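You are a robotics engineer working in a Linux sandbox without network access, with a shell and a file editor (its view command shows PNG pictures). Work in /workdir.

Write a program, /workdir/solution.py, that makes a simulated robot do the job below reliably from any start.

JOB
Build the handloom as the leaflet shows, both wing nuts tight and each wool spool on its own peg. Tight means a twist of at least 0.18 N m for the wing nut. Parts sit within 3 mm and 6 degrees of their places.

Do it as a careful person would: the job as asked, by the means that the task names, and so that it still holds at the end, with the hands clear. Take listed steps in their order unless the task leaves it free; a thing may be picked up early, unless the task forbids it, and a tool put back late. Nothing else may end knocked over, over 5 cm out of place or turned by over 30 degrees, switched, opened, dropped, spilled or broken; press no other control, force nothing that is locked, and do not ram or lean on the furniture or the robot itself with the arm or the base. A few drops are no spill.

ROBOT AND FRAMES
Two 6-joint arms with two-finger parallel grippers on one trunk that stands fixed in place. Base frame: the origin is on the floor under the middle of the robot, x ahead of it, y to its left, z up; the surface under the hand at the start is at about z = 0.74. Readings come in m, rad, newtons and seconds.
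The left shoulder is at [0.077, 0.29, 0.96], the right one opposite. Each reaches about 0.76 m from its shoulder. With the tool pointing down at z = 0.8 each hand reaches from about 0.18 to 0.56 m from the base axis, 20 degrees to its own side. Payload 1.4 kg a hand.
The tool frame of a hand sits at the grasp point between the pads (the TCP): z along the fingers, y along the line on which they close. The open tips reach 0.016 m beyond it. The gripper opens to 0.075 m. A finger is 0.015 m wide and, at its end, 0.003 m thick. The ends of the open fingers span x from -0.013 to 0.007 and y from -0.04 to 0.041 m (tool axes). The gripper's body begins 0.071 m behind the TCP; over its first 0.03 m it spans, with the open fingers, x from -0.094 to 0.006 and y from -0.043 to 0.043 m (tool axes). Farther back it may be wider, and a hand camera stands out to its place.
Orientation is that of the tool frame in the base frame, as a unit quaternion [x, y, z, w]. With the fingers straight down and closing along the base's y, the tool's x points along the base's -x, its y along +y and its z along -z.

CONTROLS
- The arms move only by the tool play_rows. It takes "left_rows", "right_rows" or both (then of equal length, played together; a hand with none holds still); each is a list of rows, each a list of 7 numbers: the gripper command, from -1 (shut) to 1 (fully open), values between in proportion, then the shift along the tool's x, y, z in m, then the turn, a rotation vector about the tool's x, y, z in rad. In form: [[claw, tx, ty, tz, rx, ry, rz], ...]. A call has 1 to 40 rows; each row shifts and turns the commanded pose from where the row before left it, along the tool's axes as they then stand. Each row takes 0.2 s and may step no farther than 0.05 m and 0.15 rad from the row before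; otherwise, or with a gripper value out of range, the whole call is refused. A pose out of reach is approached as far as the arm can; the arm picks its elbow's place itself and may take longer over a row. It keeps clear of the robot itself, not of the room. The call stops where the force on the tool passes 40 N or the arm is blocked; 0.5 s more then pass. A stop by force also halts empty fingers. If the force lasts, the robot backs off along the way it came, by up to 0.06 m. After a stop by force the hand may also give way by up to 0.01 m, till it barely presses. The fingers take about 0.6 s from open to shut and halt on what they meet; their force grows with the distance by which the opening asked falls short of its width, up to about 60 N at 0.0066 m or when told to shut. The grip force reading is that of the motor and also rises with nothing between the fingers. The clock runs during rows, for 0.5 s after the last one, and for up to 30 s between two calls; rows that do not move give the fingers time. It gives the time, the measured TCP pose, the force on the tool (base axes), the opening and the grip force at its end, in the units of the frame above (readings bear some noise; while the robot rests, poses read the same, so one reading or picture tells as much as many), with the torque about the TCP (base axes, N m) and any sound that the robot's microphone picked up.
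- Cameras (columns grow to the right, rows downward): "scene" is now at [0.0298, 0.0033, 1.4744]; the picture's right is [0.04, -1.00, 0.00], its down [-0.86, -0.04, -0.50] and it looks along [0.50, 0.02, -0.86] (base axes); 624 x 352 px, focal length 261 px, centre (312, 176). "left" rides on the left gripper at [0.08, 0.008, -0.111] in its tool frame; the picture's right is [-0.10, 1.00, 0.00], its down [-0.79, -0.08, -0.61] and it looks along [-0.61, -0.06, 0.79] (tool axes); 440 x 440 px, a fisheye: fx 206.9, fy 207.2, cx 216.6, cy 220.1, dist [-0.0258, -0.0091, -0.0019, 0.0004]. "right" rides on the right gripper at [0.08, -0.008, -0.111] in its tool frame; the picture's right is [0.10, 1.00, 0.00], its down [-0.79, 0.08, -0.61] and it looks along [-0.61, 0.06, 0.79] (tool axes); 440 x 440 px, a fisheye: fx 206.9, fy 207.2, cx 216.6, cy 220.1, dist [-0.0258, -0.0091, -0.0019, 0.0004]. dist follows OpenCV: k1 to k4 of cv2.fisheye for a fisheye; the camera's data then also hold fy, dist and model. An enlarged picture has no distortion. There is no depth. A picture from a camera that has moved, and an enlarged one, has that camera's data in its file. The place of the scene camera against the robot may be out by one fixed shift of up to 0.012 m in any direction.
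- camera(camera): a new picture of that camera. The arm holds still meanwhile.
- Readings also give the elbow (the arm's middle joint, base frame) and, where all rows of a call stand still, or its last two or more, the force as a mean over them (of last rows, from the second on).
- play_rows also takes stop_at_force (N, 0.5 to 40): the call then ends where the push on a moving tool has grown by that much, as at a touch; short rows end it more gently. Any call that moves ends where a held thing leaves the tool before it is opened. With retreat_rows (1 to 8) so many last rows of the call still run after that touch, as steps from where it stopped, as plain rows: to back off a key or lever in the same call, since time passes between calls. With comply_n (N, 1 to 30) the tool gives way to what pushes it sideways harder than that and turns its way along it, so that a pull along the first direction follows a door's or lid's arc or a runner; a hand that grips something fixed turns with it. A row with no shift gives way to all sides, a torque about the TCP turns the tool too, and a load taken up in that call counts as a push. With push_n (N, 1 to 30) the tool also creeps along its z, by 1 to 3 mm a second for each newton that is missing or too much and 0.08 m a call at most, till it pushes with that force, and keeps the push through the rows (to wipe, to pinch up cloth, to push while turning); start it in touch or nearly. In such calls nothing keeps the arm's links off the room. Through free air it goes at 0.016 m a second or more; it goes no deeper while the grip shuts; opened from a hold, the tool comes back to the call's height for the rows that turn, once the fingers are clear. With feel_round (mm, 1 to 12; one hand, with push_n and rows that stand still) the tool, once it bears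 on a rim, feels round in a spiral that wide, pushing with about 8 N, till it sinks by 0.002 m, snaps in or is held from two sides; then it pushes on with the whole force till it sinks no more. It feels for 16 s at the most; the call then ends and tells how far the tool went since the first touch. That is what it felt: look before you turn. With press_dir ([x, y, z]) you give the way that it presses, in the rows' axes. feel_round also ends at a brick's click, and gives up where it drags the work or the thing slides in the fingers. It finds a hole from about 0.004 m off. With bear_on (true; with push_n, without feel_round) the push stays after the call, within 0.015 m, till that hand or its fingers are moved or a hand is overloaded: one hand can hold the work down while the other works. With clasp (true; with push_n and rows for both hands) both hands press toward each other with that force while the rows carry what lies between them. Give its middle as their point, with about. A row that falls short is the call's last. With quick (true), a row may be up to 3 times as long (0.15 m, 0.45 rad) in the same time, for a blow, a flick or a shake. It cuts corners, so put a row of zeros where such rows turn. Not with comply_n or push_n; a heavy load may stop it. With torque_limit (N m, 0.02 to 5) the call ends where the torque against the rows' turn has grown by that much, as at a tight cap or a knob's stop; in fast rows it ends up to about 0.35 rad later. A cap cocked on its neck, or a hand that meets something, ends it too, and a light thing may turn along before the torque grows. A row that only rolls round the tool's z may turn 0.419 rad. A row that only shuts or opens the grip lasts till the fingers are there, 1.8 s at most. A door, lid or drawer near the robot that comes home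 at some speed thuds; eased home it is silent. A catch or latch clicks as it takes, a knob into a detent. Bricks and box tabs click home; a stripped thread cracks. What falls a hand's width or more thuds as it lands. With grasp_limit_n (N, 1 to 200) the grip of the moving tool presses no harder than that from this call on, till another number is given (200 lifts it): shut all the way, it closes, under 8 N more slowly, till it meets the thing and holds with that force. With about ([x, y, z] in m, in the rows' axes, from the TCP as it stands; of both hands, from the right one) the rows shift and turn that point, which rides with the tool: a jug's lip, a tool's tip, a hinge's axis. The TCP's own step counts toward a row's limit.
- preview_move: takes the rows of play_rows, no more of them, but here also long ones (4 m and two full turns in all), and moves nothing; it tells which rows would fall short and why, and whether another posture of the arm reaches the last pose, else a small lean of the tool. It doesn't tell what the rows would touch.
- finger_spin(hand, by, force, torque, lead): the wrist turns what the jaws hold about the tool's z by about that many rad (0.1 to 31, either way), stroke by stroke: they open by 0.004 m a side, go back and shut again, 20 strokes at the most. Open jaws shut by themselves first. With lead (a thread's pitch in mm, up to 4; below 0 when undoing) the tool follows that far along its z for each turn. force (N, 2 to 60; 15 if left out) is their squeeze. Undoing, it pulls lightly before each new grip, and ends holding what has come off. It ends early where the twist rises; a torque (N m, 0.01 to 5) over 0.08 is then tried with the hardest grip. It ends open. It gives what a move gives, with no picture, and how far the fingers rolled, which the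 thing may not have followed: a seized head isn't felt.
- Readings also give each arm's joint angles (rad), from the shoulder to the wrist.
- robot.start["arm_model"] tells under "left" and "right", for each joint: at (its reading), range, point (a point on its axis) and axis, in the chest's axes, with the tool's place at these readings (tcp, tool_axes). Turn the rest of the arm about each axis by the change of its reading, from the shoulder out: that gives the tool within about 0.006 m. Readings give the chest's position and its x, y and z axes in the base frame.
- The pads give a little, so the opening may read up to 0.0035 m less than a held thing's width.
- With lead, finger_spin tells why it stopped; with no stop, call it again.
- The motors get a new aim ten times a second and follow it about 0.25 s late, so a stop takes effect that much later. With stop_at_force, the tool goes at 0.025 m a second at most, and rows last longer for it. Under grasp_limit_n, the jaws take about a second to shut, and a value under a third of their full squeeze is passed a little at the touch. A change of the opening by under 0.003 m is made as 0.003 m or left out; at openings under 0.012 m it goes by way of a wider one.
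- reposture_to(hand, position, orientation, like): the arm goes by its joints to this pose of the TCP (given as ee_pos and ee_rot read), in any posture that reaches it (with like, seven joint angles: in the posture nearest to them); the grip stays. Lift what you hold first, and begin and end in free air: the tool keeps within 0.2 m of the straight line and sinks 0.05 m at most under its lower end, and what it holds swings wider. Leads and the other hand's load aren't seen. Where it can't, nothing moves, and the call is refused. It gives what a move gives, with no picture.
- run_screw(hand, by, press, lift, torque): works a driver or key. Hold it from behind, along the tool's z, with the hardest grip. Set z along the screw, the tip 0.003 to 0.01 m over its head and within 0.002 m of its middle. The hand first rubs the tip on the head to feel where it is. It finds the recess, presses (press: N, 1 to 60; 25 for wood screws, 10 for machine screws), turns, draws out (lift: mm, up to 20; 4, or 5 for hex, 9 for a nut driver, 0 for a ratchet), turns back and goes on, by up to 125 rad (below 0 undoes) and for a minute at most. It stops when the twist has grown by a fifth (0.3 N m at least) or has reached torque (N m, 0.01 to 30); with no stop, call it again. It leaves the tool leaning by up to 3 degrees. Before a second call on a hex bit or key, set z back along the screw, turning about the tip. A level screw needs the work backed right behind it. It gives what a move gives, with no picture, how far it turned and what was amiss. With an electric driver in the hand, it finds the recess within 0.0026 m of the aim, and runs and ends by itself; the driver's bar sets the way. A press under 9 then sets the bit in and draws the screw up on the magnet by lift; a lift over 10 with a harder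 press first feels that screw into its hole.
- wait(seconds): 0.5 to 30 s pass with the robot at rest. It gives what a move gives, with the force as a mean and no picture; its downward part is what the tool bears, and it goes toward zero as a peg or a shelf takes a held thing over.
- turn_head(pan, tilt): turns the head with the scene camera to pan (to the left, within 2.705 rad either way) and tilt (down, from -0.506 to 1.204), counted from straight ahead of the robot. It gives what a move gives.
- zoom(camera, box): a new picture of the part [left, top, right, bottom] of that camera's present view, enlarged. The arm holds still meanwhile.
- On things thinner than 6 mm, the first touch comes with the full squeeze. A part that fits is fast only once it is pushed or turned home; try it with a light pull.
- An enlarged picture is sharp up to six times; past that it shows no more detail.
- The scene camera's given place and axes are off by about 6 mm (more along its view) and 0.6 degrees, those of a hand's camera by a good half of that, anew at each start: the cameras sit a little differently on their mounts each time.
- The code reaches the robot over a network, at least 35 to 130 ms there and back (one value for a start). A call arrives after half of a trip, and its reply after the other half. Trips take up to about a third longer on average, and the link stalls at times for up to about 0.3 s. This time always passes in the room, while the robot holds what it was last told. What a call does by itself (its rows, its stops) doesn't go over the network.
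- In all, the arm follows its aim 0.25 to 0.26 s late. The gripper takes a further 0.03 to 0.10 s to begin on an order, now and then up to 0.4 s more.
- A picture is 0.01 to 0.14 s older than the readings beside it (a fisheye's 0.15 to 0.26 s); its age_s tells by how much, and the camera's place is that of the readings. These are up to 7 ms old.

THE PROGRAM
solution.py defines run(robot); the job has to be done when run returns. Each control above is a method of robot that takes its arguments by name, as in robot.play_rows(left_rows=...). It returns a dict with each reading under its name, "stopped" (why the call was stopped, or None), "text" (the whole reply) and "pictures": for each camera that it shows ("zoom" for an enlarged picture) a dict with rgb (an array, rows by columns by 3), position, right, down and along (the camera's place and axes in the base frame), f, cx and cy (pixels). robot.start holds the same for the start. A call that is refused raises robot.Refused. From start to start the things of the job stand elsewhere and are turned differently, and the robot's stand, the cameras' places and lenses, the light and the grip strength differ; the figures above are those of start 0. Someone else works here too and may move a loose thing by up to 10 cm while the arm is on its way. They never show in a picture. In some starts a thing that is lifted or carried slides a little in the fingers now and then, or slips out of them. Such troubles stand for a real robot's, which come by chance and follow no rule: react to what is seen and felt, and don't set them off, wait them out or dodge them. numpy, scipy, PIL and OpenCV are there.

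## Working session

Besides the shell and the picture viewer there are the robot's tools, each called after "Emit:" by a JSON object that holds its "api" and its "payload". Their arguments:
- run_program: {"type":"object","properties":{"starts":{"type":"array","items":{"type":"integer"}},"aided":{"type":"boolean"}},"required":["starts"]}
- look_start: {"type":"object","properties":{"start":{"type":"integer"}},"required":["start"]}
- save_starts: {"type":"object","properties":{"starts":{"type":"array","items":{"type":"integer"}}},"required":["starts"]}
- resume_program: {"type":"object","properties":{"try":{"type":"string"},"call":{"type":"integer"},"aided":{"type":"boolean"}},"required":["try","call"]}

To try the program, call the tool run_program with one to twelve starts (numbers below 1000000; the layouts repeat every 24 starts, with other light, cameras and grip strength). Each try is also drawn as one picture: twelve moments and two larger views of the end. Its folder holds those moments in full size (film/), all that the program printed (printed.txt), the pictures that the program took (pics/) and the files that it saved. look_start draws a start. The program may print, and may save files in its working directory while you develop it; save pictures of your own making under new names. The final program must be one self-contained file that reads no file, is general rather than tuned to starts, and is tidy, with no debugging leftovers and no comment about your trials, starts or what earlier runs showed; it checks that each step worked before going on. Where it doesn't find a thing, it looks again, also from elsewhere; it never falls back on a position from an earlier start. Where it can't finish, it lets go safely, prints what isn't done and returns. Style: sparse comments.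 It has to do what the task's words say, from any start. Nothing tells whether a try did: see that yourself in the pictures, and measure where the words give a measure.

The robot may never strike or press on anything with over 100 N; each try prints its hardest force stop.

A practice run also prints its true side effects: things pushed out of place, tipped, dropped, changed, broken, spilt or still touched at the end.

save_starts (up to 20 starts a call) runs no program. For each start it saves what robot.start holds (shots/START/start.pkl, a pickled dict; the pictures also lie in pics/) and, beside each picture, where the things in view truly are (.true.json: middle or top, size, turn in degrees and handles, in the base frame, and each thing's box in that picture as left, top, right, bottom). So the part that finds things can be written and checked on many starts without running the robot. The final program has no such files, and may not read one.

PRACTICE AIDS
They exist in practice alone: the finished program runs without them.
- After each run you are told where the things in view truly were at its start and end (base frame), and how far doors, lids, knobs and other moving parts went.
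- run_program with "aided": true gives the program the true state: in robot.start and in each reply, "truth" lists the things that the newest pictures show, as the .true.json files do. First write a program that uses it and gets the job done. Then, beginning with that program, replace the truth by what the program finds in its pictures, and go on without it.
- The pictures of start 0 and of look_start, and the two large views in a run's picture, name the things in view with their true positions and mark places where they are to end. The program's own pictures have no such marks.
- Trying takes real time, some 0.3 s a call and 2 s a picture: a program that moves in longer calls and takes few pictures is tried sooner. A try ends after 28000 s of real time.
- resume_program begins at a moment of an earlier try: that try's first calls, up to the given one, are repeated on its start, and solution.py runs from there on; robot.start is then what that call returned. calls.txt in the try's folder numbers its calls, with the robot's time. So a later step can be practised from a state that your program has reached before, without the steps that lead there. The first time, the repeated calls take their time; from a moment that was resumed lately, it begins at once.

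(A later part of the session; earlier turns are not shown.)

```bash
cd /workdir; cat src/d_arm.py
```

```text
# ---------------------------------------------------------------- the arms

JOINTS = [0, 1, 3, 4, 5, 6]
LEVEL = np.array([0, 0, np.pi / 2, 0, np.pi / 2, 0])
FRICTION = np.array([0.005, 0.011, 0.007, 0.008, 0.0055, 0.006])
LIMIT = np.array([0.14, 0.14, 0.14, 0.045, 0.14, 0.14])
FULL_GAP, THIN, EMPTY = 0.075, 0.006, 0.001
PAD = np.array([0.4, 0, 8.5]) * MM
DOWN = pose(R=np.diag([-1.0, 1.0, -1.0]))


class Chain:
    """Kinematics of one arm, with a running estimate of how the true tool lies off the joint readings."""

    def __init__(self, model, chest, shell):
        self.shell, self.bulges = shell, np.vstack([shape.corners for shape in shell]).T
        self.zero, self.points = np.array(model["at"])[JOINTS], np.array(model["point"])[JOINTS] + chest
        self.axes = np.array(model["axis"])[JOINTS]
        self.axes /= np.linalg.norm(self.axes, axis=1, keepdims=True)
        self.low, self.high = np.array(model["range"])[JOINTS].T + [LIMIT, -LIMIT]
        self.tip = pose(model["tcp"] + chest, Rotation.from_matrix(np.transpose(model["tool_axes"])).as_matrix())
        _, tip, self.points, axes = self.unfold(LEVEL)
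        self.zero, self.axes, self.tip = LEVEL, np.rint(axes), pose(tip[:3, 3], np.rint(tip[:3, :3]))
        self.points[:, 1] = self.tip[1, 3] = self.points[0, 1]
        self.shoulder = np.r_[self.points[0, :2], self.points[1, 2]]
        self.wrist = np.r_[self.points[4, :2], self.points[5, 2]]
        self.mean = np.zeros(42)
        self.cov, self.travel = np.eye(42), 0.0

    def unfold(self, q):
        """Each link's motion from the zero posture, the tool's pose, and the joints' places and axes."""
        links, points, axes = [pose(np.zeros(np.shape(q)[:-1] + (3,)))], [], []
        for j, (point, axis) in enumerate(zip(self.points, self.axes)):
            points.append(links[-1][..., :3, :3] @ point + links[-1][..., :3, 3])
            axes.append(links[-1][..., :3, :3] @ axis)
            links.append(links[-1] @ turned(axis, q[..., j] - self.zero[j], point))
        return links[1:], links[-1] @ self.tip, np.stack(points, -2), np.stack(axes, -2)

    def joints(self, T):
        """The elbow-up posture for a tool pose as read, and the room in rad that it leaves to the nearest limit."""
        G = T @ inv(self.tip)
        W = G[..., :3, :3] @ self.wrist + G[..., :3, 3] - self.shoulder
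        swing = np.arctan2(W[..., 1], W[..., 0])
        M = rot(np.multiply.outer(-swing, EZ)) @ G[..., :3, :3]
        dip = np.arctan2(-M[..., 2, 0], M[..., 0, 0])
        dip = wrap(dip - 1) + 1
        upper, fore = self.points[2] - self.points[1], self.points[3] - self.points[2]
        a, b, last = upper[2], np.hypot(fore[0], fore[2]), self.wrist[0] - self.points[3, 0]
        x = np.hypot(W[..., 0], W[..., 1]) - (self.points[1] - self.shoulder)[0] - last * np.cos(dip)
        z = W[..., 2] + last * np.sin(dip)
        reach = np.hypot(x, z)
        lean = np.arctan2(x, z) - np.arccos(np.clip((a * a + reach ** 2 - b * b) / (2 * a * reach), -1, 1))
        droop = np.arctan2(a * np.cos(lean) - z, x - a * np.sin(lean)) + np.arctan2(fore[2], fore[0])
        q = LEVEL + np.stack([swing * self.axes[0, 2], lean, droop - lean, dip - droop,
                              np.arcsin(np.clip(M[..., 1, 0], -1, 1)) * self.axes[4, 2],
                              np.arctan2(-M[..., 1, 2], M[..., 1, 1]) * self.axes[5, 0]], -1)
        room = np.minimum(q - self.low, self.high - q)
        room = np.minimum(room, room * LIMIT.max() / LIMIT).min(-1)
        return q, np.minimum(room, 18 * np.minimum(a + b - reach - 0.007, self.standoff(T)))

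    def standoff(self, T):
        """How far the hand, as read, stays from where the robot halts it to keep it off its own stand."""
        x, y, z = np.moveaxis(T[..., :3, :3] @ self.bulges + T[..., :3, 3:], -2, 0)
        return np.max([x - 0.167, abs(y) - 0.432, z - 0.9], 0).min(-1)

    def features(self, q):
        """The tool's pose as read, and how each unknown of the error model shifts and turns it."""
        _, T, points, axes = self.unfold(q)
        p, R = T[..., :3, 3], T[..., :3, :3]
        J = np.concatenate([np.cross(axes, p[..., None, :] - points), axes], -1).swapaxes(-1, -2)
        masses = ((1.4, points[..., 1:3, :].mean(-2), 1), (1.0, points[..., 2:4, :].mean(-2), 2),
                  (0.45, points[..., 4, :], 3), (0.4, points[..., 5, :], 4), (0.6, p + R @ [-0.04, 0, -0.1], 5))
        load = sum(9.81 * m * (np.arange(6) <= j) * (axes * np.cross(EZ, at[..., None, :] - points)).sum(-1)
                   for m, at, j in masses)
        world, mount = np.zeros_like(J) + np.eye(6), np.zeros_like(J)
        world[..., :3, 3:] = -skew(p - [0.3, 0, 0.8])
        mount[..., :3, :3] = mount[..., 3:, 3:] = R
        by_joint = (np.full(6, 0.03), load * [0.005, 0.005, 0.005, 0.02, 0.02, 0.02], np.tanh(load / 0.05) * 0.005,
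                    (q - [0.4, 0.5, 1.4, 0.8, 1.57, 0]) * 0.008)
        return T, np.concatenate([J * k[..., None, :] for k in by_joint]
                                 + [world * spread(12, 5, 0.3, 0.7), mount * spread(1, 1, 0.25, 0.25),
                                    J * 0.002 + np.diag(spread(0.3, 0.3, 0, 0))], -1)

    def tool_at(self, q):
        T, F = self.features(q)
        return moved(T, F @ self.mean)

    def solve(self, T, rounds=4):
        """Joint readings that bring the true tool to T, and their room."""
        q, room = self.joints(T)
        for _ in range(rounds):
            q, room = self.joints(moved(T, -self.features(q)[1] @ self.mean))
        return q, room

    def forget(self):
        """The last six unknowns hold only near one posture."""
        keep = np.r_[np.ones(36), np.full(6, np.exp(-0.1 - self.travel / 0.5))]
        self.travel = 0.0
        self.mean *= keep
        self.cov = self.cov * np.outer(keep, keep) + np.diag(1 - keep ** 2 + 1e-5)

    def doubt(self, q):
        F = self.features(q)[1]
        return np.linalg.cholesky(F @ self.cov @ F.T)

    def learn(self, q, T, cov):
        """Take in that the tool was seen at T, with this covariance left."""
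        read, F = self.features(q)
        before = F @ self.cov @ F.T
        gain = self.cov @ F.T @ np.linalg.inv(before)
        self.mean += gain @ (between(read, T) - F @ self.mean)
        self.cov += gain @ (cov - before) @ gain.T


class Setback(Exception):
    """A step did not go as planned."""


class Missing(Setback):
    """A part is not where it should be."""


class Arm(Chain):
    def __init__(self, robot, side):
        start = robot.start
        self.robot, self.side, self.out = robot, side, 1 if side == "left" else -1
        super().__init__(start["arm_model"][side], np.array(start["chest position"]), hand(self.out))
        self.q = np.array(start["arm_model"][side]["at"])[JOINTS]
        self.gap, self.twist = start[side + "_finger_gap"], 0.0
        self.claw, self.parked, self.toured = 1.0, False, False
        self.held = self.anchor = self.width = self.source = self.bound = None
        self.aim, self.lag, self.rising = self.unfold(self.q)[1], np.outer([-1, 1], FRICTION), np.ones(6, bool)
        self.home = pose((0.12, 0.6 * self.out, 1.0), yaw=1.2 * self.out) @ DOWN
        self.tool = Node("tool", self.aim)
        self.eye = Node("camera", camera_pose(start["pictures"][side]), parent=self.tool)
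        self.body = [Node("arm", T, shape, self.tool) for shape, T, _ in self.pieces(self.q, self.gap)]
        self.tips = self.body[:2]

    def hand_pieces(self, T, gap):
        """The hand's solids at tool poses T: shape, poses and the margin to keep round each."""
        jaws = {side: T @ pose(np.multiply.outer(side * np.minimum(gap, FULL_GAP) / 2, EY)) for side in (1, -1)}
        return ([(FINGERS[side][k], jaws[side], 3 * k * MM) for k in (0, 1) for side in jaws]
                + [(shape, T, 3 * MM) for shape in self.shell])

    def pieces(self, q, gap):
        links = [(shape, link @ pose(self.shoulder), 8 * MM) for shape, link in zip(LINKS, self.unfold(q)[0][1:])]
        return self.hand_pieces(self.tool_at(q), gap) + links

    def update(self, q):
        self.travel += norm(q - self.q)
        self.q = q
        self.tool.T = self.tool_at(q)
        for node, (_, T, _) in zip(self.body, self.pieces(q, self.gap)):
            node.T = T

    def read(self, reply):
        self.gap, self.twist = reply[self.side + "_finger_gap"], reply[self.side + "_moment"][2]
        T = pose(reply[self.side + "_ee_pos"], Rotation.from_quat(reply[self.side + "_ee_rot"]).as_matrix())
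        self.update(self.joints(T)[0])
        return reply["stopped"] or ("out of reach" if "out of reach" in reply["text"] else None)

    def go_home(self):
        place, turn = self.home[:3, 3].tolist(), Rotation.from_matrix(self.home[:3, :3]).as_quat().tolist()
        self.read(self.robot.reposture_to(hand=self.side, position=place, orientation=turn))
        self.aim, self.parked = self.home, True

    def play(self, aims, **options):
        """Send the tool through poses, given as the arm reads them; gives the reason if it was stopped."""
        rows = []
        for T in aims:
            d = between(self.aim, T)
            n = int(max(norm(d[:3]) / 0.045, norm(d[3:]) / 0.14)) + 1
            for stop in moved(self.aim, np.linspace(0, d, n + 1)[1:]):
                step = inv(self.aim) @ stop
                shift, turn = step[:3, 3].round(4), rotvec(step[:3, :3]).round(3)
                rows.append([self.claw] + shift.tolist() + turn.tolist())
                self.aim = self.aim @ pose(shift, rot(turn))
        for first in range(0, len(rows), 40):
            why = self.read(self.robot.play_rows(**{self.side + "_rows": rows[first:first + 40]}, **options))
            if why:
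                self.aim = self.unfold(self.q)[1]
                return why
        return None

    def follow(self, path):
        """Take the joints through postures, each one's aim running ahead by the lag that its friction causes."""
        last, lead, aims = self.q, self.joints(self.aim)[0] - self.q, []
        for before, q in zip([self.q] + list(path), path):
            going = abs(q - last) > 0.0015
            self.rising = np.where(going, q > last, self.rising)
            ahead = np.where(going, np.where(self.rising, self.lag[1], self.lag[0]), lead)
            if abs(ahead - lead).max() > 0.004:
                aims.append(before + ahead)
            last, lead = np.where(going, q, last), ahead
            aims.append(q + lead)
        aims = np.clip(aims + aims[-1:] * 2, self.low - LIMIT + 0.005, self.high + LIMIT - 0.005)
        why = self.play(list(self.unfold(aims)[1]))
        if why or abs(self.q - path[-1]).max() > 0.2:
            raise Setback("the %s arm fell short: %s" % (self.side, why))
        if self.held and self.gap < EMPTY:
            raise Setback("the %s has slipped out" % self.held.name)

    def arrive(self, path):
        """Follow a path that ends in free air, and learn the joints' lag from where they stop."""
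        self.follow(path)
        miss = 0.55 * (path[-1] - self.q).clip(-0.02, 0.02)
        self.lag += np.where([~self.rising, self.rising], miss, 0.5 * miss)

    def steps(self, a, b, step):
        """Postures from a to b that move the tool by no more than a step each."""
        T = self.unfold(np.linspace(a, b, 9))[1]
        d = between(T[:-1], T[1:])
        most = max(np.linalg.norm(d[:, :3], axis=1).max() / step, np.linalg.norm(d[:, 3:], axis=1).max() / 0.1)
        return list(np.linspace(a, b, int(8 * most) + 2)[1:])

    def postures(self, poses):
        Q, room = self.solve(poses)
        if room.min() < -0.1:
            raise Setback("out of the %s arm's reach" % self.side)
        return list(Q)

    def line(self, A, B, step):
        """Postures that take the true tool straight from A to B."""
        d = between(A, B)
        n = int(max(norm(d[:3]) / step, norm(d[3:]) / min(8 * step, 0.1))) + 1
        return self.postures(moved(A, np.linspace(0, d, n + 1)[1:]))

    def glide(self, T, step):
        self.follow(self.line(self.tool.T, T, step))

    def approach(self, T, back):
        """Come to T from `back` away with a run-up in every joint, which makes the stop repeatable."""
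        start = pose(back) @ T
        Q = np.array([self.solve(start)[0]] + self.line(start, T, 0.0026))
        way = np.where(Q[-1] - Q[0] < -0.003, -1, 1)
        spare = 0.007 * np.clip(np.linspace(1, -0.6, len(Q)), 0, 1)[:, None]
        Q = Q[-1] - way * np.maximum(way * (Q[-1] - Q), spare)
        self.arrive(self.line(self.tool.T, start, 0.008)[:-1] + [Q[0]] * 2 + list(Q[1:]))

    def jaws(self, gap, rows=2, **options):
        self.claw = float(np.clip(2 * gap / FULL_GAP - 1, -1, 1))
        self.play([self.aim] * rows, **options)

    def unclamp(self, gap):
        """Stop pressing, then open the fingers."""
        self.play([self.unfold(self.q + self.lag.mean(0))[1]])
        self.jaws(gap)

    def pictures(self, *foci):
        """A view from the hand's camera, and an enlarged one round each set of points."""
        views = [View(self.robot.camera(camera=self.side)["pictures"][self.side], self.eye)]
        for focus in foci:
            uv = views[0].project(focus).clip(40, 400)
            half = np.clip(np.ptp(uv, axis=0).max() / 2 + 10, 45, 120)
            middle = ((uv.min(0) + uv.max(0)) / 2).clip(25 + half, 415 - half)
            frame = np.r_[middle - half, middle + half].astype(int).tolist()
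            views.append(View(self.robot.zoom(camera=self.side, box=frame)["pictures"]["zoom"], self.eye))
        return views
```

```bash
cd /workdir; ls runs/042_start49/pics | grep png | tail -135 | head -90 | tr '\n' ' '; cat mont.py
```

```text
466_zoom.png 468_right.png 469_zoom.png 470_zoom.png 472_right.png 473_zoom.png 474_zoom.png 478_right.png 479_zoom.png 480_zoom.png 482_right.png 483_zoom.png 484_zoom.png 485_zoom.png 487_right.png 488_zoom.png 489_zoom.png 490_zoom.png 492_right.png 493_zoom.png 494_zoom.png 495_zoom.png 497_right.png 498_zoom.png 499_zoom.png 500_zoom.png 502_right.png 503_zoom.png 504_zoom.png 505_zoom.png 507_right.png 508_zoom.png 509_zoom.png 510_zoom.png 511_right.png 512_zoom.png 513_zoom.png 514_zoom.png 517_right.png 518_zoom.png 519_zoom.png 520_zoom.png 521_right.png 522_zoom.png 523_zoom.png 524_zoom.png 529_right.png 530_zoom.png 531_zoom.png 534_scene.png 535_zoom.png 536_zoom.png 537_zoom.png 538_zoom.png 539_zoom.png 540_zoom.png 543_right.png 544_zoom.png 545_zoom.png 548_scene.png 549_zoom.png 550_zoom.png 551_zoom.png 552_zoom.png 553_zoom.png 554_zoom.png 557_right.png 558_zoom.png 559_zoom.png 562_scene.png 563_zoom.png 564_zoom.png 565_zoom.png 566_zoom.png 567_zoom.png 568_zoom.png 572_right.png 573_zoom.png 574_zoom.png 579_scene.png 580_zoom.png 581_zoom.png 582_zoom.png 583_zoom.png 584_zoom.png 585_zoom.png 586_scene.png 587_zoom.png 588_zoom.png 589_zoom.png import sys
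from PIL import Image
def mont(out,files,cols=2,scale=1.0):
    ims=[Image.open(f).convert('RGB') for f in files]
    ims=[i.resize((int(i.width*scale),int(i.height*scale)),Image.LANCZOS) for i in ims]
    w=max(i.width for i in ims);h=max(i.height for i in ims)
    rows=(len(ims)+cols-1)//cols
    M=Image.new('RGB',(w*cols,h*rows))
    for k,i in enumerate(ims): M.paste(i,((k%cols)*w,(k//cols)*h))
    M.save(out)
if __name__=='__main__':
    mont(sys.argv[1],sys.argv[4:],int(sys.argv[2]),float(sys.argv[3]))
```

```bash
cd /workdir; P=runs/042_start49/pics; python3 mont.py /tmp/m.png 3 0.8 $P/529_right.png $P/530_zoom.png $P/531_zoom.png $P/543_right.png $P/544_zoom.png $P/545_zoom.png $P/557_right.png $P/558_zoom.png $P/559_zoom.png $P/572_right.png $P/573_zoom.png $P/574_zoom.png
```

```text
(no output)
```

View /tmp/m.png

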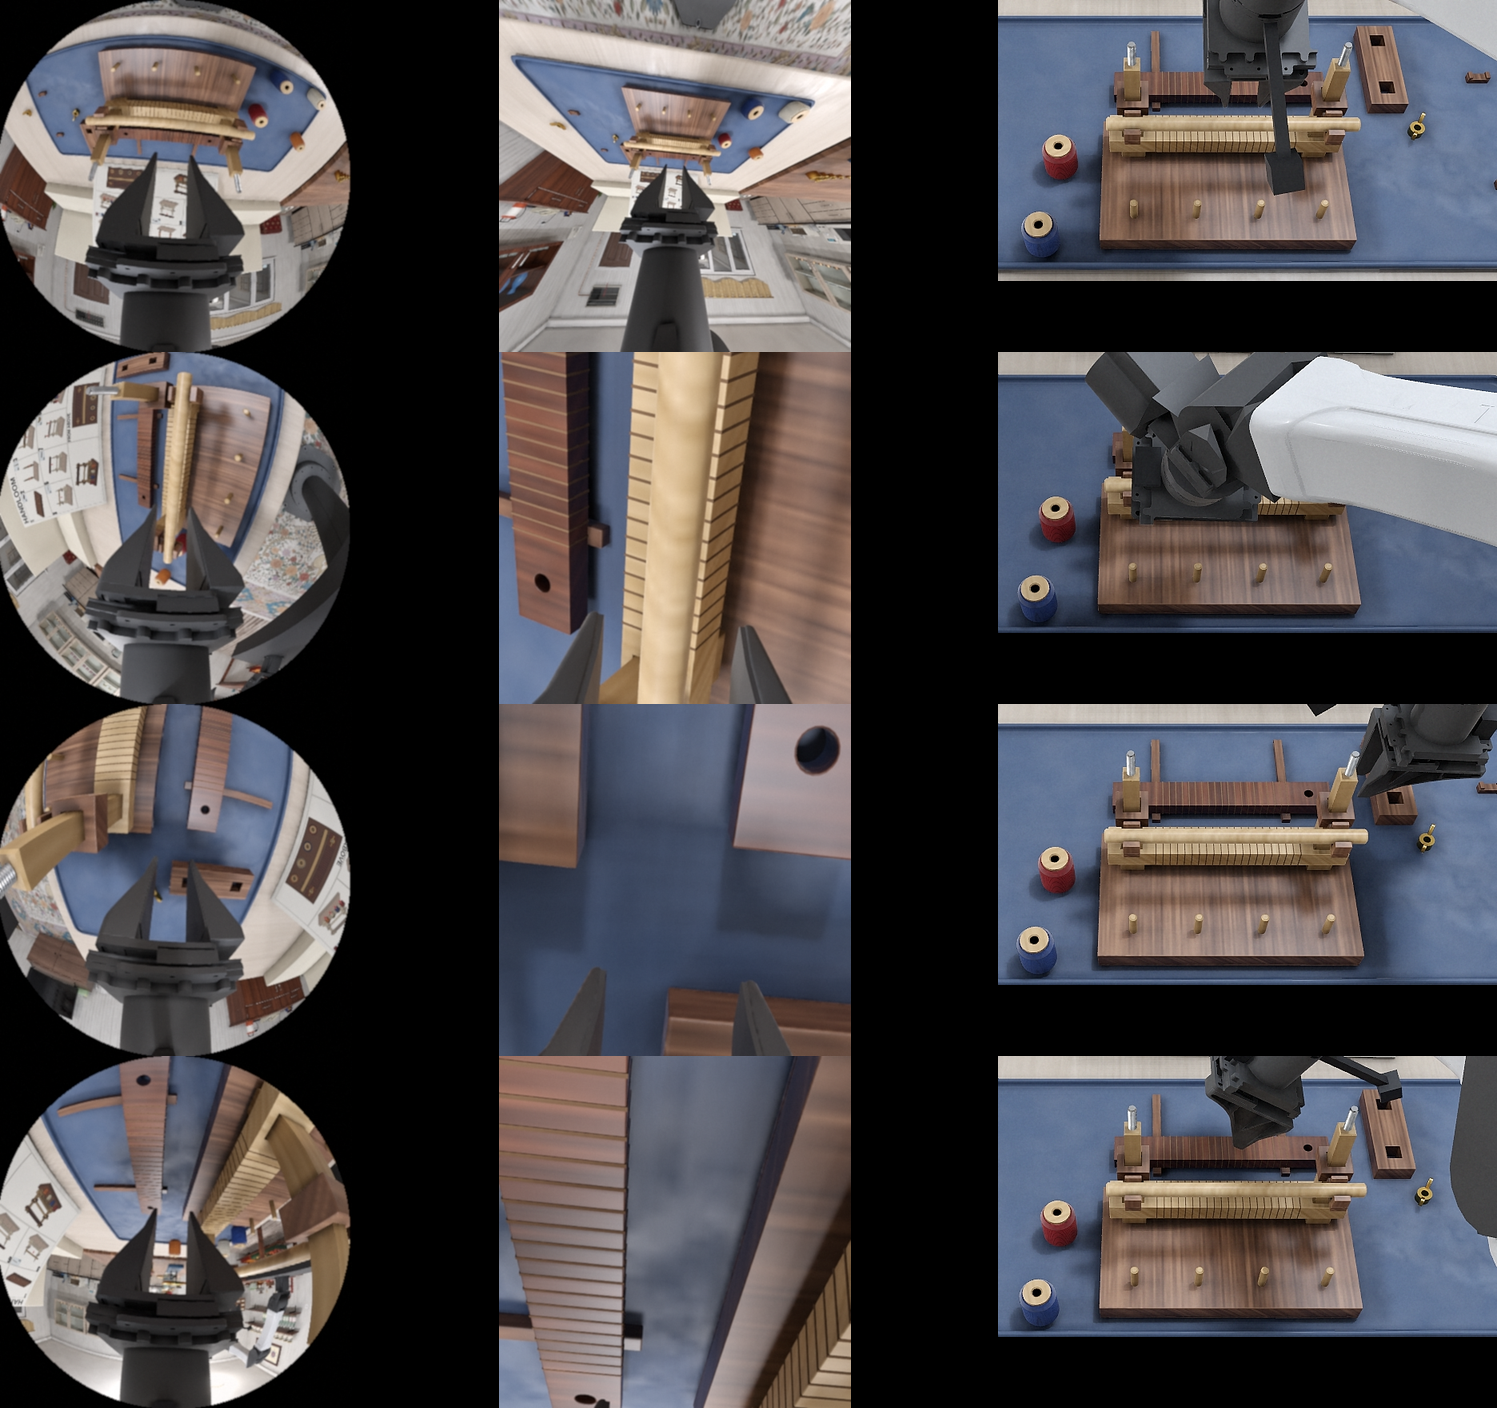

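```bash
cd /workdir; for d in runs/037_start* runs/038_start*; do echo "$d: $(awk '/RODTRUE/{r=$3} /look/{l=$0} /inspect/{ if (l ~ / rod [0-9]/) {$1="";$2=""; printf "%s T%s |", $0, r} }' $d/log.txt | cut -c1-260)"; done; echo; grep -h "check rod" runs/03[78]_start*/log.txt | awk '{printf "%s/%s ", $4,$5}' | fold -w 200
```

```text
runs/037_start27:   [ 0.64 1.3 -0.1 ] [0.0, -0.4, -0.2] 0.96 330 T |  [ 0.81 3.35 -0.58] [2.3, -0.2, 1.7] 0.83 299 T |  [ 1.03 2.81 -0.62] [0.7, -0.4, 0.2] 0.89 331 T |  [ 0.37 1.3 -0.28] [0.1, -0.3, 0.1] 0.86 332 T |  [ 0.01 1.5 -0.5 ] [0.2, -0.2, 0.2] 0.73 322 T |
runs/037_start28:   [-0.58 0.79 0.86] [0.5, 0.3, 0.2] 0.92 347 T |  [-0.37 6.8 0.51] [0.1, 0.1, 0.1] 0.79 340 T |  [ 0.08 0.8 -0.26] [0.2, 0.2, 0.1] 0.84 337 T |  [-0.06 -0.5 -0.6 ] [0.0, -0.1, -0.0] 0.85 334 T |
runs/037_start31:   [ 0.77 0.8 -1.06] [0.1, -0.3, 0.0] 0.96 337 T |  [ 0.98 1.81 -1.41] [0.3, -0.4, 0.1] 0.92 340 T |  [ 0.2 2.3 -0.74] [-0.1, 0.1, -0.2] 0.89 336 T |  [ 0.41 -0.2 -0.41] [-0.3, 0.2, -0.1] 0.91 334 T |  [ 0.1 -1. -0.96] [-0.2, 0.0, -0.1] 0.88 340 T |
runs/037_start32:   [ 0.95 0.8 -0.66] [0.1, -0.1, -0.1] 0.93 348 T |  [ 0.04 2.81 -0.49] [0.5, 0.0, 0.7] 0.88 189 T |  [ 1.34 1.28 -1.19] [-0.4, -0.1, -0.5] 0.77 220 T |  [ 0.99 -0.2 -0.47] [0.1, 0.0, 0.2] 0.89 203 T |  [ 0.12 -0.5 -0.72] [0.1, -0.0, 0.1] 0.85 232 T |
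runs/037_start35:   [ 0.67 0.81 -0.62] [0.2, -0.5, 0.2] 0.91 327 T |  [ 0.02 3.82 -1.16] [1.0, 0.0, 0.7] 0.88 326 T |  [-0.2 1.3 -0.85] [0.4, -0.1, 0.3] 0.85 327 T |  [-0.1 0.01 -1.21] [0.4, -0.2, 0.3] 0.86 327 T |
runs/037_start36:   [ 0.31 0.3 -0.59] [-0.0, -0.1, 0.0] 0.93 340 T |  [ 0.8 1.8 -1.23] [-0.1, -0.2, -0.2] 0.64 327 T |  [ 0.2 0.3 -0.43] [0.1, 0.3, -0.1] 0.84 345 T |  [-0.16 -0.5 -0.67] [0.3, 0.3, 0.2] 0.84 342 T |
runs/037_start37: 
runs/037_start38:   [-0.22 0.3 0.21] [-0.3, 0.1, -0.3] 0.93 339 T |  [ 0.37 2.32 -0.7 ] [1.0, 0.0, 0.5] 0.81 343 T |  [ 0.61 0.3 -0.9 ] [0.1, 0.1, 0.2] 0.85 345 T |  [ 0.11 0. -0.87] [0.2, 0.1, 0.1] 0.83 347 T |
runs/037_start40:   [ 0.14 0.3 -0.69] [0.1, -0.1, 0.2] 0.95 345 T |  [ 0.71 1.3 -1.41] [0.2, -0.3, 0.0] 0.88 343 T |  [ 0.73 -1.7 -1.18] [-0.1, -0.1, -0.1] 0.82 338 T |  [ 0.5 -0.7 -0.66] [-0.1, 0.1, -0.3] 0.87 330 T |  [ 0.01 -1. -0.84] [-0.1, 0.1, -0.0] 0.84 330 T |
runs/037_start41:   [ 0.46 1.81 -0.94] [0.3, -0.0, 0.2] 0.93 319 T |  [ 0.5 0.8 -0.53] [0.1, -0.1, 0.0] 0.92 329 T |  [ 0.29 2.8 -0.45] [0.4, 0.0, 0.1] 0.85 329 T |  [ 0.51 2.81 -0.74] [0.5, 0.1, 0.3] 0.85 335 T |  [ 0.62 3.3 -0.44] [0.3, 0.0, 0.0] 0.83 310 T |  [ 0.5 0.3 -0.75
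runs/037_start44:   [-0.96 -0.69 0.94] [-0.2, 0.5, -0.1] 0.87 338 T |  [ 0.56 2.31 -0.7 ] [0.5, 0.1, 0.2] 0.84 339 T |  [ 0.98 0.31 -0.76] [0.3, 0.0, 0.4] 0.85 338 T |  [ 0.71 -1. -1.08] [0.2, -0.2, 0.1] 0.85 340 T |
runs/037_start45:   [ 0.27 -0.7 -0.27] [0.1, 0.2, -0.2] 0.94 345 T |  [-0.03 -0.2 -0.56] [-0.0, 0.1, -0.0] 0.83 342 T |  [-0.17 -0.5 -0.85] [0.0, 0.1, 0.0] 0.85 325 T |
runs/038_start24:   [ 0.86 -1.5 -0.65] [0.0, -0.2, -0.2] 0.92 344 T-1.0 |  [ 0.19 3.01 -1.08] [0.5, -0.1, 0.2] 0.78 333 T4.0 |  [ 0.37 -0.5 -0.61] [0.4, 0.1, 0.1] 0.82 329 T-0.0 |
runs/038_start25:   [ 0.35 -2. 0.6 ] [0.3, -0.8, 0.1] 0.96 328 T-2.0 |  [ 0.09 0. -0.98] [0.1, -0.5, 0.1] 0.87 323 T-0.1 |
runs/038_start26:   [-0.22 -2.5 0.4 ] [-0.2, 0.2, 0.1] 0.92 346 T-3.0 |  [ 0.12 0.5 -1.07] [0.2, -0.1, 0.1] 0.86 341 T0.7 |
runs/038_start29:   [-0.16 -1.5 -0.61] [-0.0, -0.1, -0.1] 0.93 340 T-1.0 |
runs/038_start30:   [-0.65 -1.5 1.47] [-0.1, 0.1, -0.1] 0.91 342 T-3.0 |  [ 0.13 -1. 0.04] [0.1, 0.1, 0.1] 0.84 340 T-2.0 |
runs/038_start33:   [-0.51 -1. 0.35] [0.4, 0.2, 0.2] 0.93 342 T-1.0 |
runs/038_start34:   [-0.54 -2. 0.48] [-0.1, 0.2, -0.0] 0.92 347 T-2.0 |  [-0.05 -2. -0.89] [0.1, 0.2, 0.0] 0.87 351 T-2.2 |  [ 0.02 0.01 -0.68] [0.4, 0.2, 0.1] 0.84 354 T0.8 |
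runs/038_start39:   [ 0.08 -2. 0.17] [-0.0, -0.2, -0.3] 0.88 338 T-2.0 |  [-0.74 -0.5 -0.28] [0.7, -0.2, 0.3] 0.90 338 T-0.4 |
runs/038_start42:   [ 0.45 -1. -0.79] [-0.2, 0.3, -0.2] 0.90 346 T-1.0 |  [ 0. 0. -0.41] [0.2, 0.1, 0.4] 0.94 237 T0.3 |
runs/038_start43:   [ 0.07 -2. -0.11] [0.3, 0.0, 0.1] 0.92 343 T-1.0 |  [-0.23 1.51 -0.93] [0.6, 0.2, 0.5] 0.90 334 T2.3 |
runs/038_start46:   [-0.01 -1. -0.09] [0.2, 0.1, 0.2] 0.92 352 T-1.0 |  [-0.02 0.5 -1.13] [0.2, 0.1, 0.1] 0.84 351 T0.3 |
runs/038_start47: 

0.87/154 0.75/148 0.85/149 0.82/148 0.82/148 0.82/148 0.84/148 0.80/148 0.80/148 0.81/148 0.83/148 0.83/148 0.84/148 0.85/148 0.82/148 0.84/148 0.84/148 0.83/148 0.85/151 0.88/151 0.86/148 0.90/146 0.
92/149 0.91/148 0.93/148 0.91/148 0.83/151 0.87/150 0.80/148 0.79/148 0.80/148 0.65/153 0.69/148 0.66/154 0.65/154 0.91/147 0.92/152 0.91/151 0.91/151 0.99/134 0.98/134 0.97/134 0.98/133 0.99/134 0.97
/134 0.98/134 0.97/134 0.98/134 0.98/134 0.98/134 0.97/134 0.98/134 0.98/134 0.88/153 0.91/152 0.88/152 0.91/151 0.94/148 0.92/150 0.87/148 0.90/148 0.31/135 0.91/152 0.89/150 0.90/153 0.91/152 0.93/1
50 0.88/152 0.89/152 0.89/152 0.91/152 0.89/152 0.89/152 0.90/152 0.89/152 0.89/152 0.89/152 0.90/152 0.89/152 0.88/152 0.88/152 0.89/152 0.90/152 0.88/152 0.89/152 0.91/152 0.89/152 0.88/152 0.86/152
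 0.87/151 0.93/151 0.91/152 1.00/133 0.84/152 0.86/152 0.83/152 0.92/131 0.71/149 0.80/150 0.63/153 0.64/152 0.64/152 0.83/153 0.84/152 0.99/135 0.85/152 0.85/151 0.88/151 1.00/130 0.42/132 0.81/150 0
.85/150 0.87/150 0.83/151 0.81/150 0.80/150 0.79/150 0.81/150 0.82/151 0.82/150 0.79/150 0.83/150 0.81/151 0.83/150 0.79/150 0.83/150 0.83/151 0.80/150 0.80/150 0.84/150 0.83/151 0.83/150 0.99/136 0.9
8/136 0.88/152 0.99/134 0.99/134 0.91/151 0.91/152 0.95/151 0.91/151 0.93/151 0.93/151 0.93/151 0.91/151 0.92/151 0.91/151 0.93/151 0.94/151 0.80/152 0.80/151 0.91/150 0.75/150 0.98/133 0.99/135 0.92/
150 0.93/149 1.00/137 0.99/136 0.99/136 0.89/152 0.88/152 0.87/152 0.82/153 0.86/152 0.75/153 0.87/150 0.87/150 0.79/149 0.80/147 0.60/141 0.98/137 0.97/137 0.96/137 0.96/137 0.97/137 0.97/137 0.96/13
7 0.96/137 0.97/137 0.97/137 0.96/137 0.96/137 0.97/137 0.97/137 0.97/137 0.97/137 0.97/137 0.97/137 0.97/137 0.97/137 
```

```bash
cd /workdir; cat src/c_vision.py; cat dev.py
```

```text
# ---------------------------------------------------------------- pictures and model fitting

class Node:
    """A frame in the world model; it may carry a shape and ride on another node."""

    def __init__(self, name, T, shape=None, parent=None):
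        self.name, self.shape, self.parent = name, shape, parent
        self.T, self.points, self.match = T, 0.0, 0.0

    @property
    def T(self):
        return self.local if self.parent is None else self.parent.T @ self.local

    @T.setter
    def T(self, T):
        self.local = T if self.parent is None else inv(self.parent.T) @ T

    def ride(self, parent):
        T = self.T
        self.parent = parent
        self.T = T

    def chain(self):
        return [self] + (self.parent.chain() if self.parent else [])

    @property
    def p(self):
        return self.T[:3, 3]


def camera_pose(pic):
    axes = np.c_[pic["right"], pic["down"], pic["along"]]
    return pose(pic["position"], Rotation.from_matrix(axes).as_matrix())


class View:
    """A picture, taken from the node `eye`."""

    def __init__(self, pic, eye):
        self.eye = eye
        self.rgb = np.asarray(pic["rgb"], np.float32)
        self.f = np.array([pic["f"], pic.get("fy", pic["f"])])
        self.c = np.array([pic["cx"], pic["cy"]]) - 0.5
        self.dist = pic.get("dist")
        self.size = np.array(self.rgb.shape[1::-1])
        self.maps = {}

    def project(self, P):
        C = apply(inv(self.eye.T), P)
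        if self.dist is None:
            return C[..., :2] / np.maximum(C[..., 2:], 1e-3) * self.f + self.c
        r = np.linalg.norm(C[..., :2], axis=-1, keepdims=True) + 1e-12
        a = np.arctan2(r, C[..., 2:])
        a2 = np.minimum(a, 1.3) ** 2
        return C[..., :2] / r * a * np.polyval(np.r_[self.dist[::-1], 1], a2) * self.f + self.c

    def slope(self, P):
        """Pixels and their derivative by the points' places."""
        uv = self.project(P)
        return uv, np.stack([self.project(P + e * 1e-5) - uv for e in np.eye(3)], -1) * 1e5

    def ray(self, uv):
        xy = (np.asarray(uv, float) - self.c) / self.f
        if self.dist is not None:
            r = np.linalg.norm(xy, axis=-1, keepdims=True) + 1e-12
            a = r
            for _ in range(6):
                a = r / np.polyval(np.r_[self.dist[::-1], 1], a * a)
            xy = xy / r * np.tan(a)
        return np.concatenate([xy, np.ones_like(xy[..., :1])], -1) @ self.eye.T[:3, :3].T

    def on_level(self, uv, z):
        d = self.ray(uv)
        return self.eye.p + d * (z - self.eye.p[2]) / d[..., 2:]

    def inside(self, uv, margin=4):
        ok = ((uv > margin) & (uv < self.size - 1 - margin)).all(-1)
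        if self.dist is not None:
            ok &= np.linalg.norm(uv - self.size / 2, axis=-1) < self.size[0] / 2 - 6 - margin
        return ok

    def sample(self, uv, image=None):
        uv = np.asarray(uv, np.float32)
        flat = uv.reshape(-1, 2)
        rows = np.resize(flat, ((len(flat) + 999) // 1000, 1000, 2))
        out = cv2.remap(self.rgb if image is None else image, rows, None, cv2.INTER_LINEAR,
                        borderMode=cv2.BORDER_REPLICATE)
        return out.reshape(len(rows) * 1000, -1)[:len(flat)].reshape(uv.shape[:-1] + (-1,))

    def edge_map(self, slack):
        """Edge strength for eight directions, spread over `slack` pixels."""
        if slack not in self.maps:
            img = cv2.GaussianBlur(self.rgb, (0, 0), 0.9)
            level = img.mean(2) + 40
            gx, gy = (cv2.Sobel(img, cv2.CV_32F, a, 1 - a) / 8 for a in (1, 0))
            disc = cv2.getStructuringElement(cv2.MORPH_ELLIPSE, (2 * slack + 1,) * 2)
            layers = []
            for a in np.arange(8) * np.pi / 8:
                c, s = np.float32(np.cos(a)), np.float32(np.sin(a))
                g = np.linalg.norm(gx * c + gy * s, axis=2) - 1.5 * np.linalg.norm(gy * c - gx * s, axis=2)
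                g = np.tanh(np.maximum(g / level - 0.015, 0) / 0.08)
                layers.append(cv2.GaussianBlur(cv2.dilate(g, disc), (0, 0), 0.5 * slack + 0.5))
            self.maps[slack] = np.array(layers)
        return self.maps[slack]


def overhead(views, low, high):
    """The views redrawn as one that looks straight down from their place, at 1 mm a pixel between two corners."""
    eye = views[0].eye
    rows, columns = np.rint((np.array(high) - low) / MM).astype(int)
    cy, cx = (high - eye.p[:2]) / MM
    down = Node("overhead", pose(eye.p, -np.eye(3)[[1, 0, 2]]), parent=eye)
    top = View({"rgb": np.zeros((rows, columns, 3)), "f": (eye.p[2] - FLOOR) / MM, "cx": cx, "cy": cy}, down)
    P = top.on_level(np.stack(np.meshgrid(np.arange(columns), np.arange(rows)), -1), FLOOR)
    top.rgb = views[0].sample(views[0].project(P))
    for view in views[1:]:
        uv = view.project(P)
        inside = view.inside(uv, 1)
        top.rgb[inside] = view.sample(uv[inside])
    return top


def silhouette(view, nodes):
    mask = np.zeros(view.rgb.shape[:2], np.uint8)
    for node in nodes:
        for solid in node.shape.solids:
            uv = view.project(apply(node.T, solid)).clip(-5000, 5000)
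            cv2.fillConvexPoly(mask, cv2.convexHull(np.rint(uv).astype(np.int32)), 1)
    return mask


def outline(view, nodes, blockers=(), spacing=4.0):
    """The visible edge points of nodes: per node, local points, tangents and weights."""
    out = []
    eye = view.eye.p
    backs = {node: inv(node.T) for node in (*nodes, *blockers)}
    blockers = [n for n in blockers if n.shape.distance(apply(backs[n], [eye])) > n.shape.grow + 3 * MM]
    for node in nodes:
        s, T = node.shape, node.T
        sight = apply(backs[node], eye) - s.P
        sight /= np.linalg.norm(sight, axis=1, keepdims=True)
        f1, f2 = (sight * s.N1).sum(1), (sight * s.N2).sum(1)
        contour = (f1 * f2 < 0) & ~s.hollow
        i = np.flatnonzero(contour | ((s.sharp | s.rim) & (np.minimum(f1, f2) > 0.05)))
        uv = view.project(apply(T, s.P[i]))
        length = np.linalg.norm(view.project(apply(T, s.P[i] + s.T[i])) - uv, axis=1)
        i = i[view.inside(uv) & (s.rank[i] < length / spacing)]
        P = apply(T, s.P[i] + np.where(s.rim[i, None], 1e-3, 3e-4) * (s.N1[i] + s.N2[i] + sight[i]))
        for other in {node, *blockers}:
            if len(i):
                back = backs[other]
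                seen = ~other.shape.hides(apply(back, eye), apply(back, P), other.shape.grow * (other is not node))
                i, P = i[seen], P[seen]
        if len(i):
            out.append((node, s.P[i], s.T[i], np.where(contour[i] | s.rim[i], 1.0, 0.5)))
    return out


def image_edges(view, P, T):
    uv, J = view.slope(P)
    t = np.einsum("nij,nj->ni", J, T)
    t /= np.linalg.norm(t, axis=1, keepdims=True) + 1e-12
    return uv, J, t, t[:, ::-1] * [-1, 1]


def nearest_edge(view, uv, t, n, reach):
    """Offset along n, in pixels, of the best edge within reach, and how clear it is."""
    s = np.arange(-int(reach) - 3, int(reach) + 4)
    at = uv[:, None, None] + s[:, None, None] * n[:, None, None] + np.array([-1.5, 0, 1.5])[:, None] * t[:, None, None]
    line = view.sample(at).mean(2)
    g = np.linalg.norm(line[:, 2:] - line[:, :-2], axis=2) / 2
    lo, mid, hi = g[:, :-2], g[:, 1:-1], g[:, 2:]
    clear = np.tanh(np.maximum(mid / (line[:, 2:-2].mean(2) + 40) - 0.015, 0) / 0.1)
    at = s[2:-2] + 0.5 * (hi - lo) / np.maximum(2 * mid - lo - hi, 1e-6)
    merit = ((mid >= lo) & (mid > hi)) * clear * np.exp(-0.5 * np.minimum(abs(at) / (0.7 * reach), 9) ** 2)
    pick = np.arange(len(uv)), merit.argmax(1)
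    found = merit[pick] > 0.03
    return np.where(found, at[pick], 0), found * clear[pick]


def spread(xy, z, tilt, yaw):
    """Standard deviations of a pose: mm and degrees."""
    return np.array([xy * MM, xy * MM, z * MM, tilt * DEG, tilt * DEG, yaw * DEG])


def fit(views, nodes, free, blockers=(), reaches=(5, 3, 2, 1.5), trust=None):
    """Move the `free` nodes (node: deviations, or a 6 x k basis) till the nodes' edges lie on the pictures'.

    Each node gets the number of its visible edge points and the share that match. Gives the free nodes' covariances.
    """
    order = sorted(free, key=lambda n: len(n.chain()))
    basis = [np.diag(free[n]) if np.ndim(free[n]) == 1 else free[n] for n in order]
    ends = np.cumsum([0] + [b.shape[1] for b in basis])
    x = np.zeros(ends[-1])
    H = np.eye(len(x))
    for node in nodes:
        node.points = node.match = 0.0
    for turn, reach in enumerate(reaches):
        if turn in (0, 2):
            seen = [(v, *o) for v in views for o in outline(v, nodes, blockers)]
        if not seen:
            break
        rows, gaps, weights, owners = [], [], [], []
        for view, node, P, T, w in seen:
            P = apply(node.T, P)
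            uv, J, t, n = image_edges(view, P, T @ node.T[:3, :3].T)
            gap, clear = nearest_edge(view, uv, t, n, reach)
            g = np.einsum("ni,nij->nj", n, J)
            A = np.zeros((len(P), len(x)))
            for k, other in enumerate(order):
                sign = (other in node.chain()) - (other in view.eye.chain())
                if sign:
                    A[:, ends[k]:ends[k + 1]] = sign * np.c_[g, np.cross(P - other.p, g)] @ basis[k]
            floor = (trust or {}).get(node, 0.15 * MM) * np.linalg.norm(g, axis=1)
            rows.append(A)
            gaps.append(gap)
            weights.append(w * clear / (0.4 ** 2 + floor ** 2) / 3)
            owners.append((node, w, clear, np.maximum(1.2, 2.5 * floor)))
        A, gap, w = np.vstack(rows), np.concatenate(gaps), np.concatenate(weights)
        dx = np.zeros_like(x)
        for scale in (reach, reach, 0.6 * reach, 0.4 * reach, 0.4 * reach):
            ww = w / (1 + ((gap - A @ dx) / scale) ** 2) ** 2
            H = A.T @ (A * ww[:, None]) + np.eye(len(x))
            dx = np.linalg.solve(H, A.T @ (ww * gap) - x)
        x += dx
        for k, node in enumerate(order):
            node.T = moved(node.T, basis[k] @ dx[ends[k]:ends[k + 1]])
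        sums = {}
        left = np.split(abs(gap - A @ dx), np.cumsum([len(g) for g in gaps])[:-1])
        for (node, w, clear, near), r in zip(owners, left):
            sums[node] = sums.get(node, 0) + np.array([w.sum(), w[(r < near) & (clear > 0.15)].sum()])
        for node, (points, good) in sums.items():
            node.points, node.match = points, good / points
    cov = np.linalg.inv(H)
    return {node: b @ cov[i:j, i:j] @ b.T for node, b, i, j in zip(order, basis, ends, ends[1:])}


def agreement(nodes):
    return sum(n.points * n.match for n in nodes) / (sum(n.points for n in nodes) + 10)


def freedom(frame, node, sizes):
    """A basis for the node's motion along and about the axes of a frame, in mm and degrees."""
    R, arm = frame[:3, :3], node.p - frame[:3, 3]
    return np.block([[R * MM, -skew(arm) @ R * DEG], [0 * R, R * DEG]]) * sizes


def sweep(view, nodes, mover, steps, blockers=(), slack=2, about=None, most=350):
    """Try the steps (n x 6) on `mover`, about a point; score how well the nodes' edges meet the picture's."""
    seen = outline(view, nodes, blockers)
    if not seen:
        return np.zeros(len(steps))
    P = np.vstack([apply(node.T, P) for node, P, _, _ in seen])
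    T = np.vstack([T @ node.T[:3, :3].T for node, _, T, _ in seen])
    w = np.concatenate([o[3] for o in seen])
    pick = np.unique(np.linspace(0, len(P) - 1, most).astype(int))
    P, T, w = P[pick], T[pick], w[pick]
    uv, J, _, n = image_edges(view, P, T)
    arm = P - (mover.p if about is None else about)
    J = np.concatenate([J, np.cross(arm[:, None], J)], 2) * (-1 if mover in view.eye.chain() else 1)
    at = np.rint(uv + (steps @ J.reshape(-1, 6).T).reshape(len(steps), -1, 2)).astype(int).clip(0, view.size - 1)
    layer = np.rint(np.arctan2(n[:, 1], n[:, 0]) * 8 / np.pi).astype(int) % 8
    return view.edge_map(slack)[layer, at[..., 1], at[..., 0]] @ w / w.sum()


def grid(*axes):
    return np.stack(np.meshgrid(*axes, indexing="ij"), -1).reshape(-1, len(axes))


def span(half, step):
    n = int(round(half / step))
    return np.arange(-n, n + 1) * step


def hunt(views, node, poses, frame, tries, blockers, toll=0.004):
    """Try a node at some poses, each with small steps along and about a frame's axes (mm, degrees); keep the best."""
    found = []
    for node.T in poses:
        steps = tries @ freedom(frame, node, 1).T
        score = np.mean([sweep(v, [node], node, steps, blockers, 3 if v.dist is None else 1) for v in views], 0)
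        score -= toll * np.linalg.norm(tries, axis=1)
        found.append((score.max(), moved(node.T, steps[score.argmax()])))
    node.T = max(found, key=lambda f: f[0])[1]
import glob, json, pickle, sys, time
for _f in sorted(glob.glob('/workdir/src/*.py')):
    exec(compile(open(_f).read(),_f,'exec'))
from PIL import Image
np.set_printoptions(precision=2,suppress=True,linewidth=170)
def load(path):
    j=json.load(open(path[:-4]+'.json')); j={k:(np.array(v) if isinstance(v,list) else v) for k,v in j.items()}
    j['rgb']=np.array(Image.open(path).convert('RGB')); return j
def draw(view,nodes,blockers=(),scale=2,spacing=3):
    im=cv2.resize(view.rgb.astype(np.uint8),None,fx=scale,fy=scale,interpolation=cv2.INTER_CUBIC)
    for node,P,T,w in outline(view,nodes,blockers,spacing):
        uv=(view.project(apply(node.T,P))+0.5)*scale-0.5
        for (u,v),k in zip(uv,w): cv2.circle(im,(int(round(u*16)),int(round(v*16))),14,(0,255,0) if k==1 else (255,0,255),-1,cv2.LINE_AA,4)
    return im
def save(name,ims,cols=2):
    h=max(i.shape[0] for i in ims);w=max(i.shape[1] for i in ims);rows=(len(ims)+cols-1)//cols
    M=np.zeros((h*rows,w*cols,3),np.uint8)
    for k,i in enumerate(ims): M[(k//cols)*h:(k//cols)*h+i.shape[0],(k%cols)*w:(k%cols)*w+i.shape[1]]=i
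    Image.fromarray(M).save('/workdir/v/'+name+'.png')
_d,_s=draw,save
_h=open('/workdir/hook.py').read();exec(compile(_h[:_h.index("SAVE=dict")],'hook','exec'));draw2=draw;draw,save=_d,_s
def raw(path):
    root,memo=pickle.load(open(path,'rb'))
    job,arm,vs,target=unflat(root,memo);views=[]
    for d in vs:
        v=object.__new__(View);v.__dict__.update(d);v.rgb=v.rgb.astype(np.float32);v.maps={};views.append(v)
    for a in job.arms:
        for n,(s,_,_) in zip(a.body,[(FINGERS[x][k],0,0) for k in (0,1) for x in (1,-1)]): n.shape=s
    return job,arm,views,target
class _R: calls=0
def ck(path):
    ROBOT[0]=_R();return restore(path)

def shot_things(s):
    th={}
    for c in ['scene','left','right']:
        for t in json.load(open(f'/workdir/shots/{s}/pics/000_{c}.true.json'))['things']: th[(t['name'],tuple(t['centre']))]=t
    return list(th.values())
def shot_job(s):
    r=_R();r.start=pickle.load(open(f'/workdir/shots/{s}/start.pkl','rb'));job=Job(r);truth_world(job,shot_things(s))
    for a in job.arms: a.update(a.joints(a.home)[0]);a.parked=True
    return job
Scene.note=lambda s,*a:print(*[x*1e3 if isinstance(x,(np.ndarray,np.floating)) else x for x in a])
```

```bash
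cd /workdir; ls runs/042_start54/pics | grep png | grep -v zoom | tail -42 | tr '\n' ' '
```

```text
402_left.png 405_left.png 408_left.png 414_left.png 422_right.png 427_right.png 431_right.png 435_right.png 440_right.png 445_right.png 450_right.png 456_right.png 461_right.png 466_right.png 471_right.png 476_right.png 484_right.png 490_scene.png 500_right.png 504_right.png 508_right.png 512_right.png 516_right.png 525_right.png 530_scene.png 537_scene.png 545_right.png 551_left.png 556_right.png 563_left.png 569_right.png 574_left.png 580_right.png 584_scene.png 591_scene.png 598_scene.png 605_scene.png 612_scene.png 619_scene.png 626_scene.png 633_scene.png 640_scene.png 
```

```bash
cd /workdir; P=runs/042_start54/pics; python3 mont.py /tmp/m.png 3 0.8 $P/484_right.png $P/485_zoom.png $P/486_zoom.png $P/516_right.png $P/517_zoom.png $P/518_zoom.png $P/525_right.png $P/526_zoom.png $P/527_zoom.png $P/530_scene.png $P/533_zoom.png $P/580_right.png
```

```text
(no output)
```

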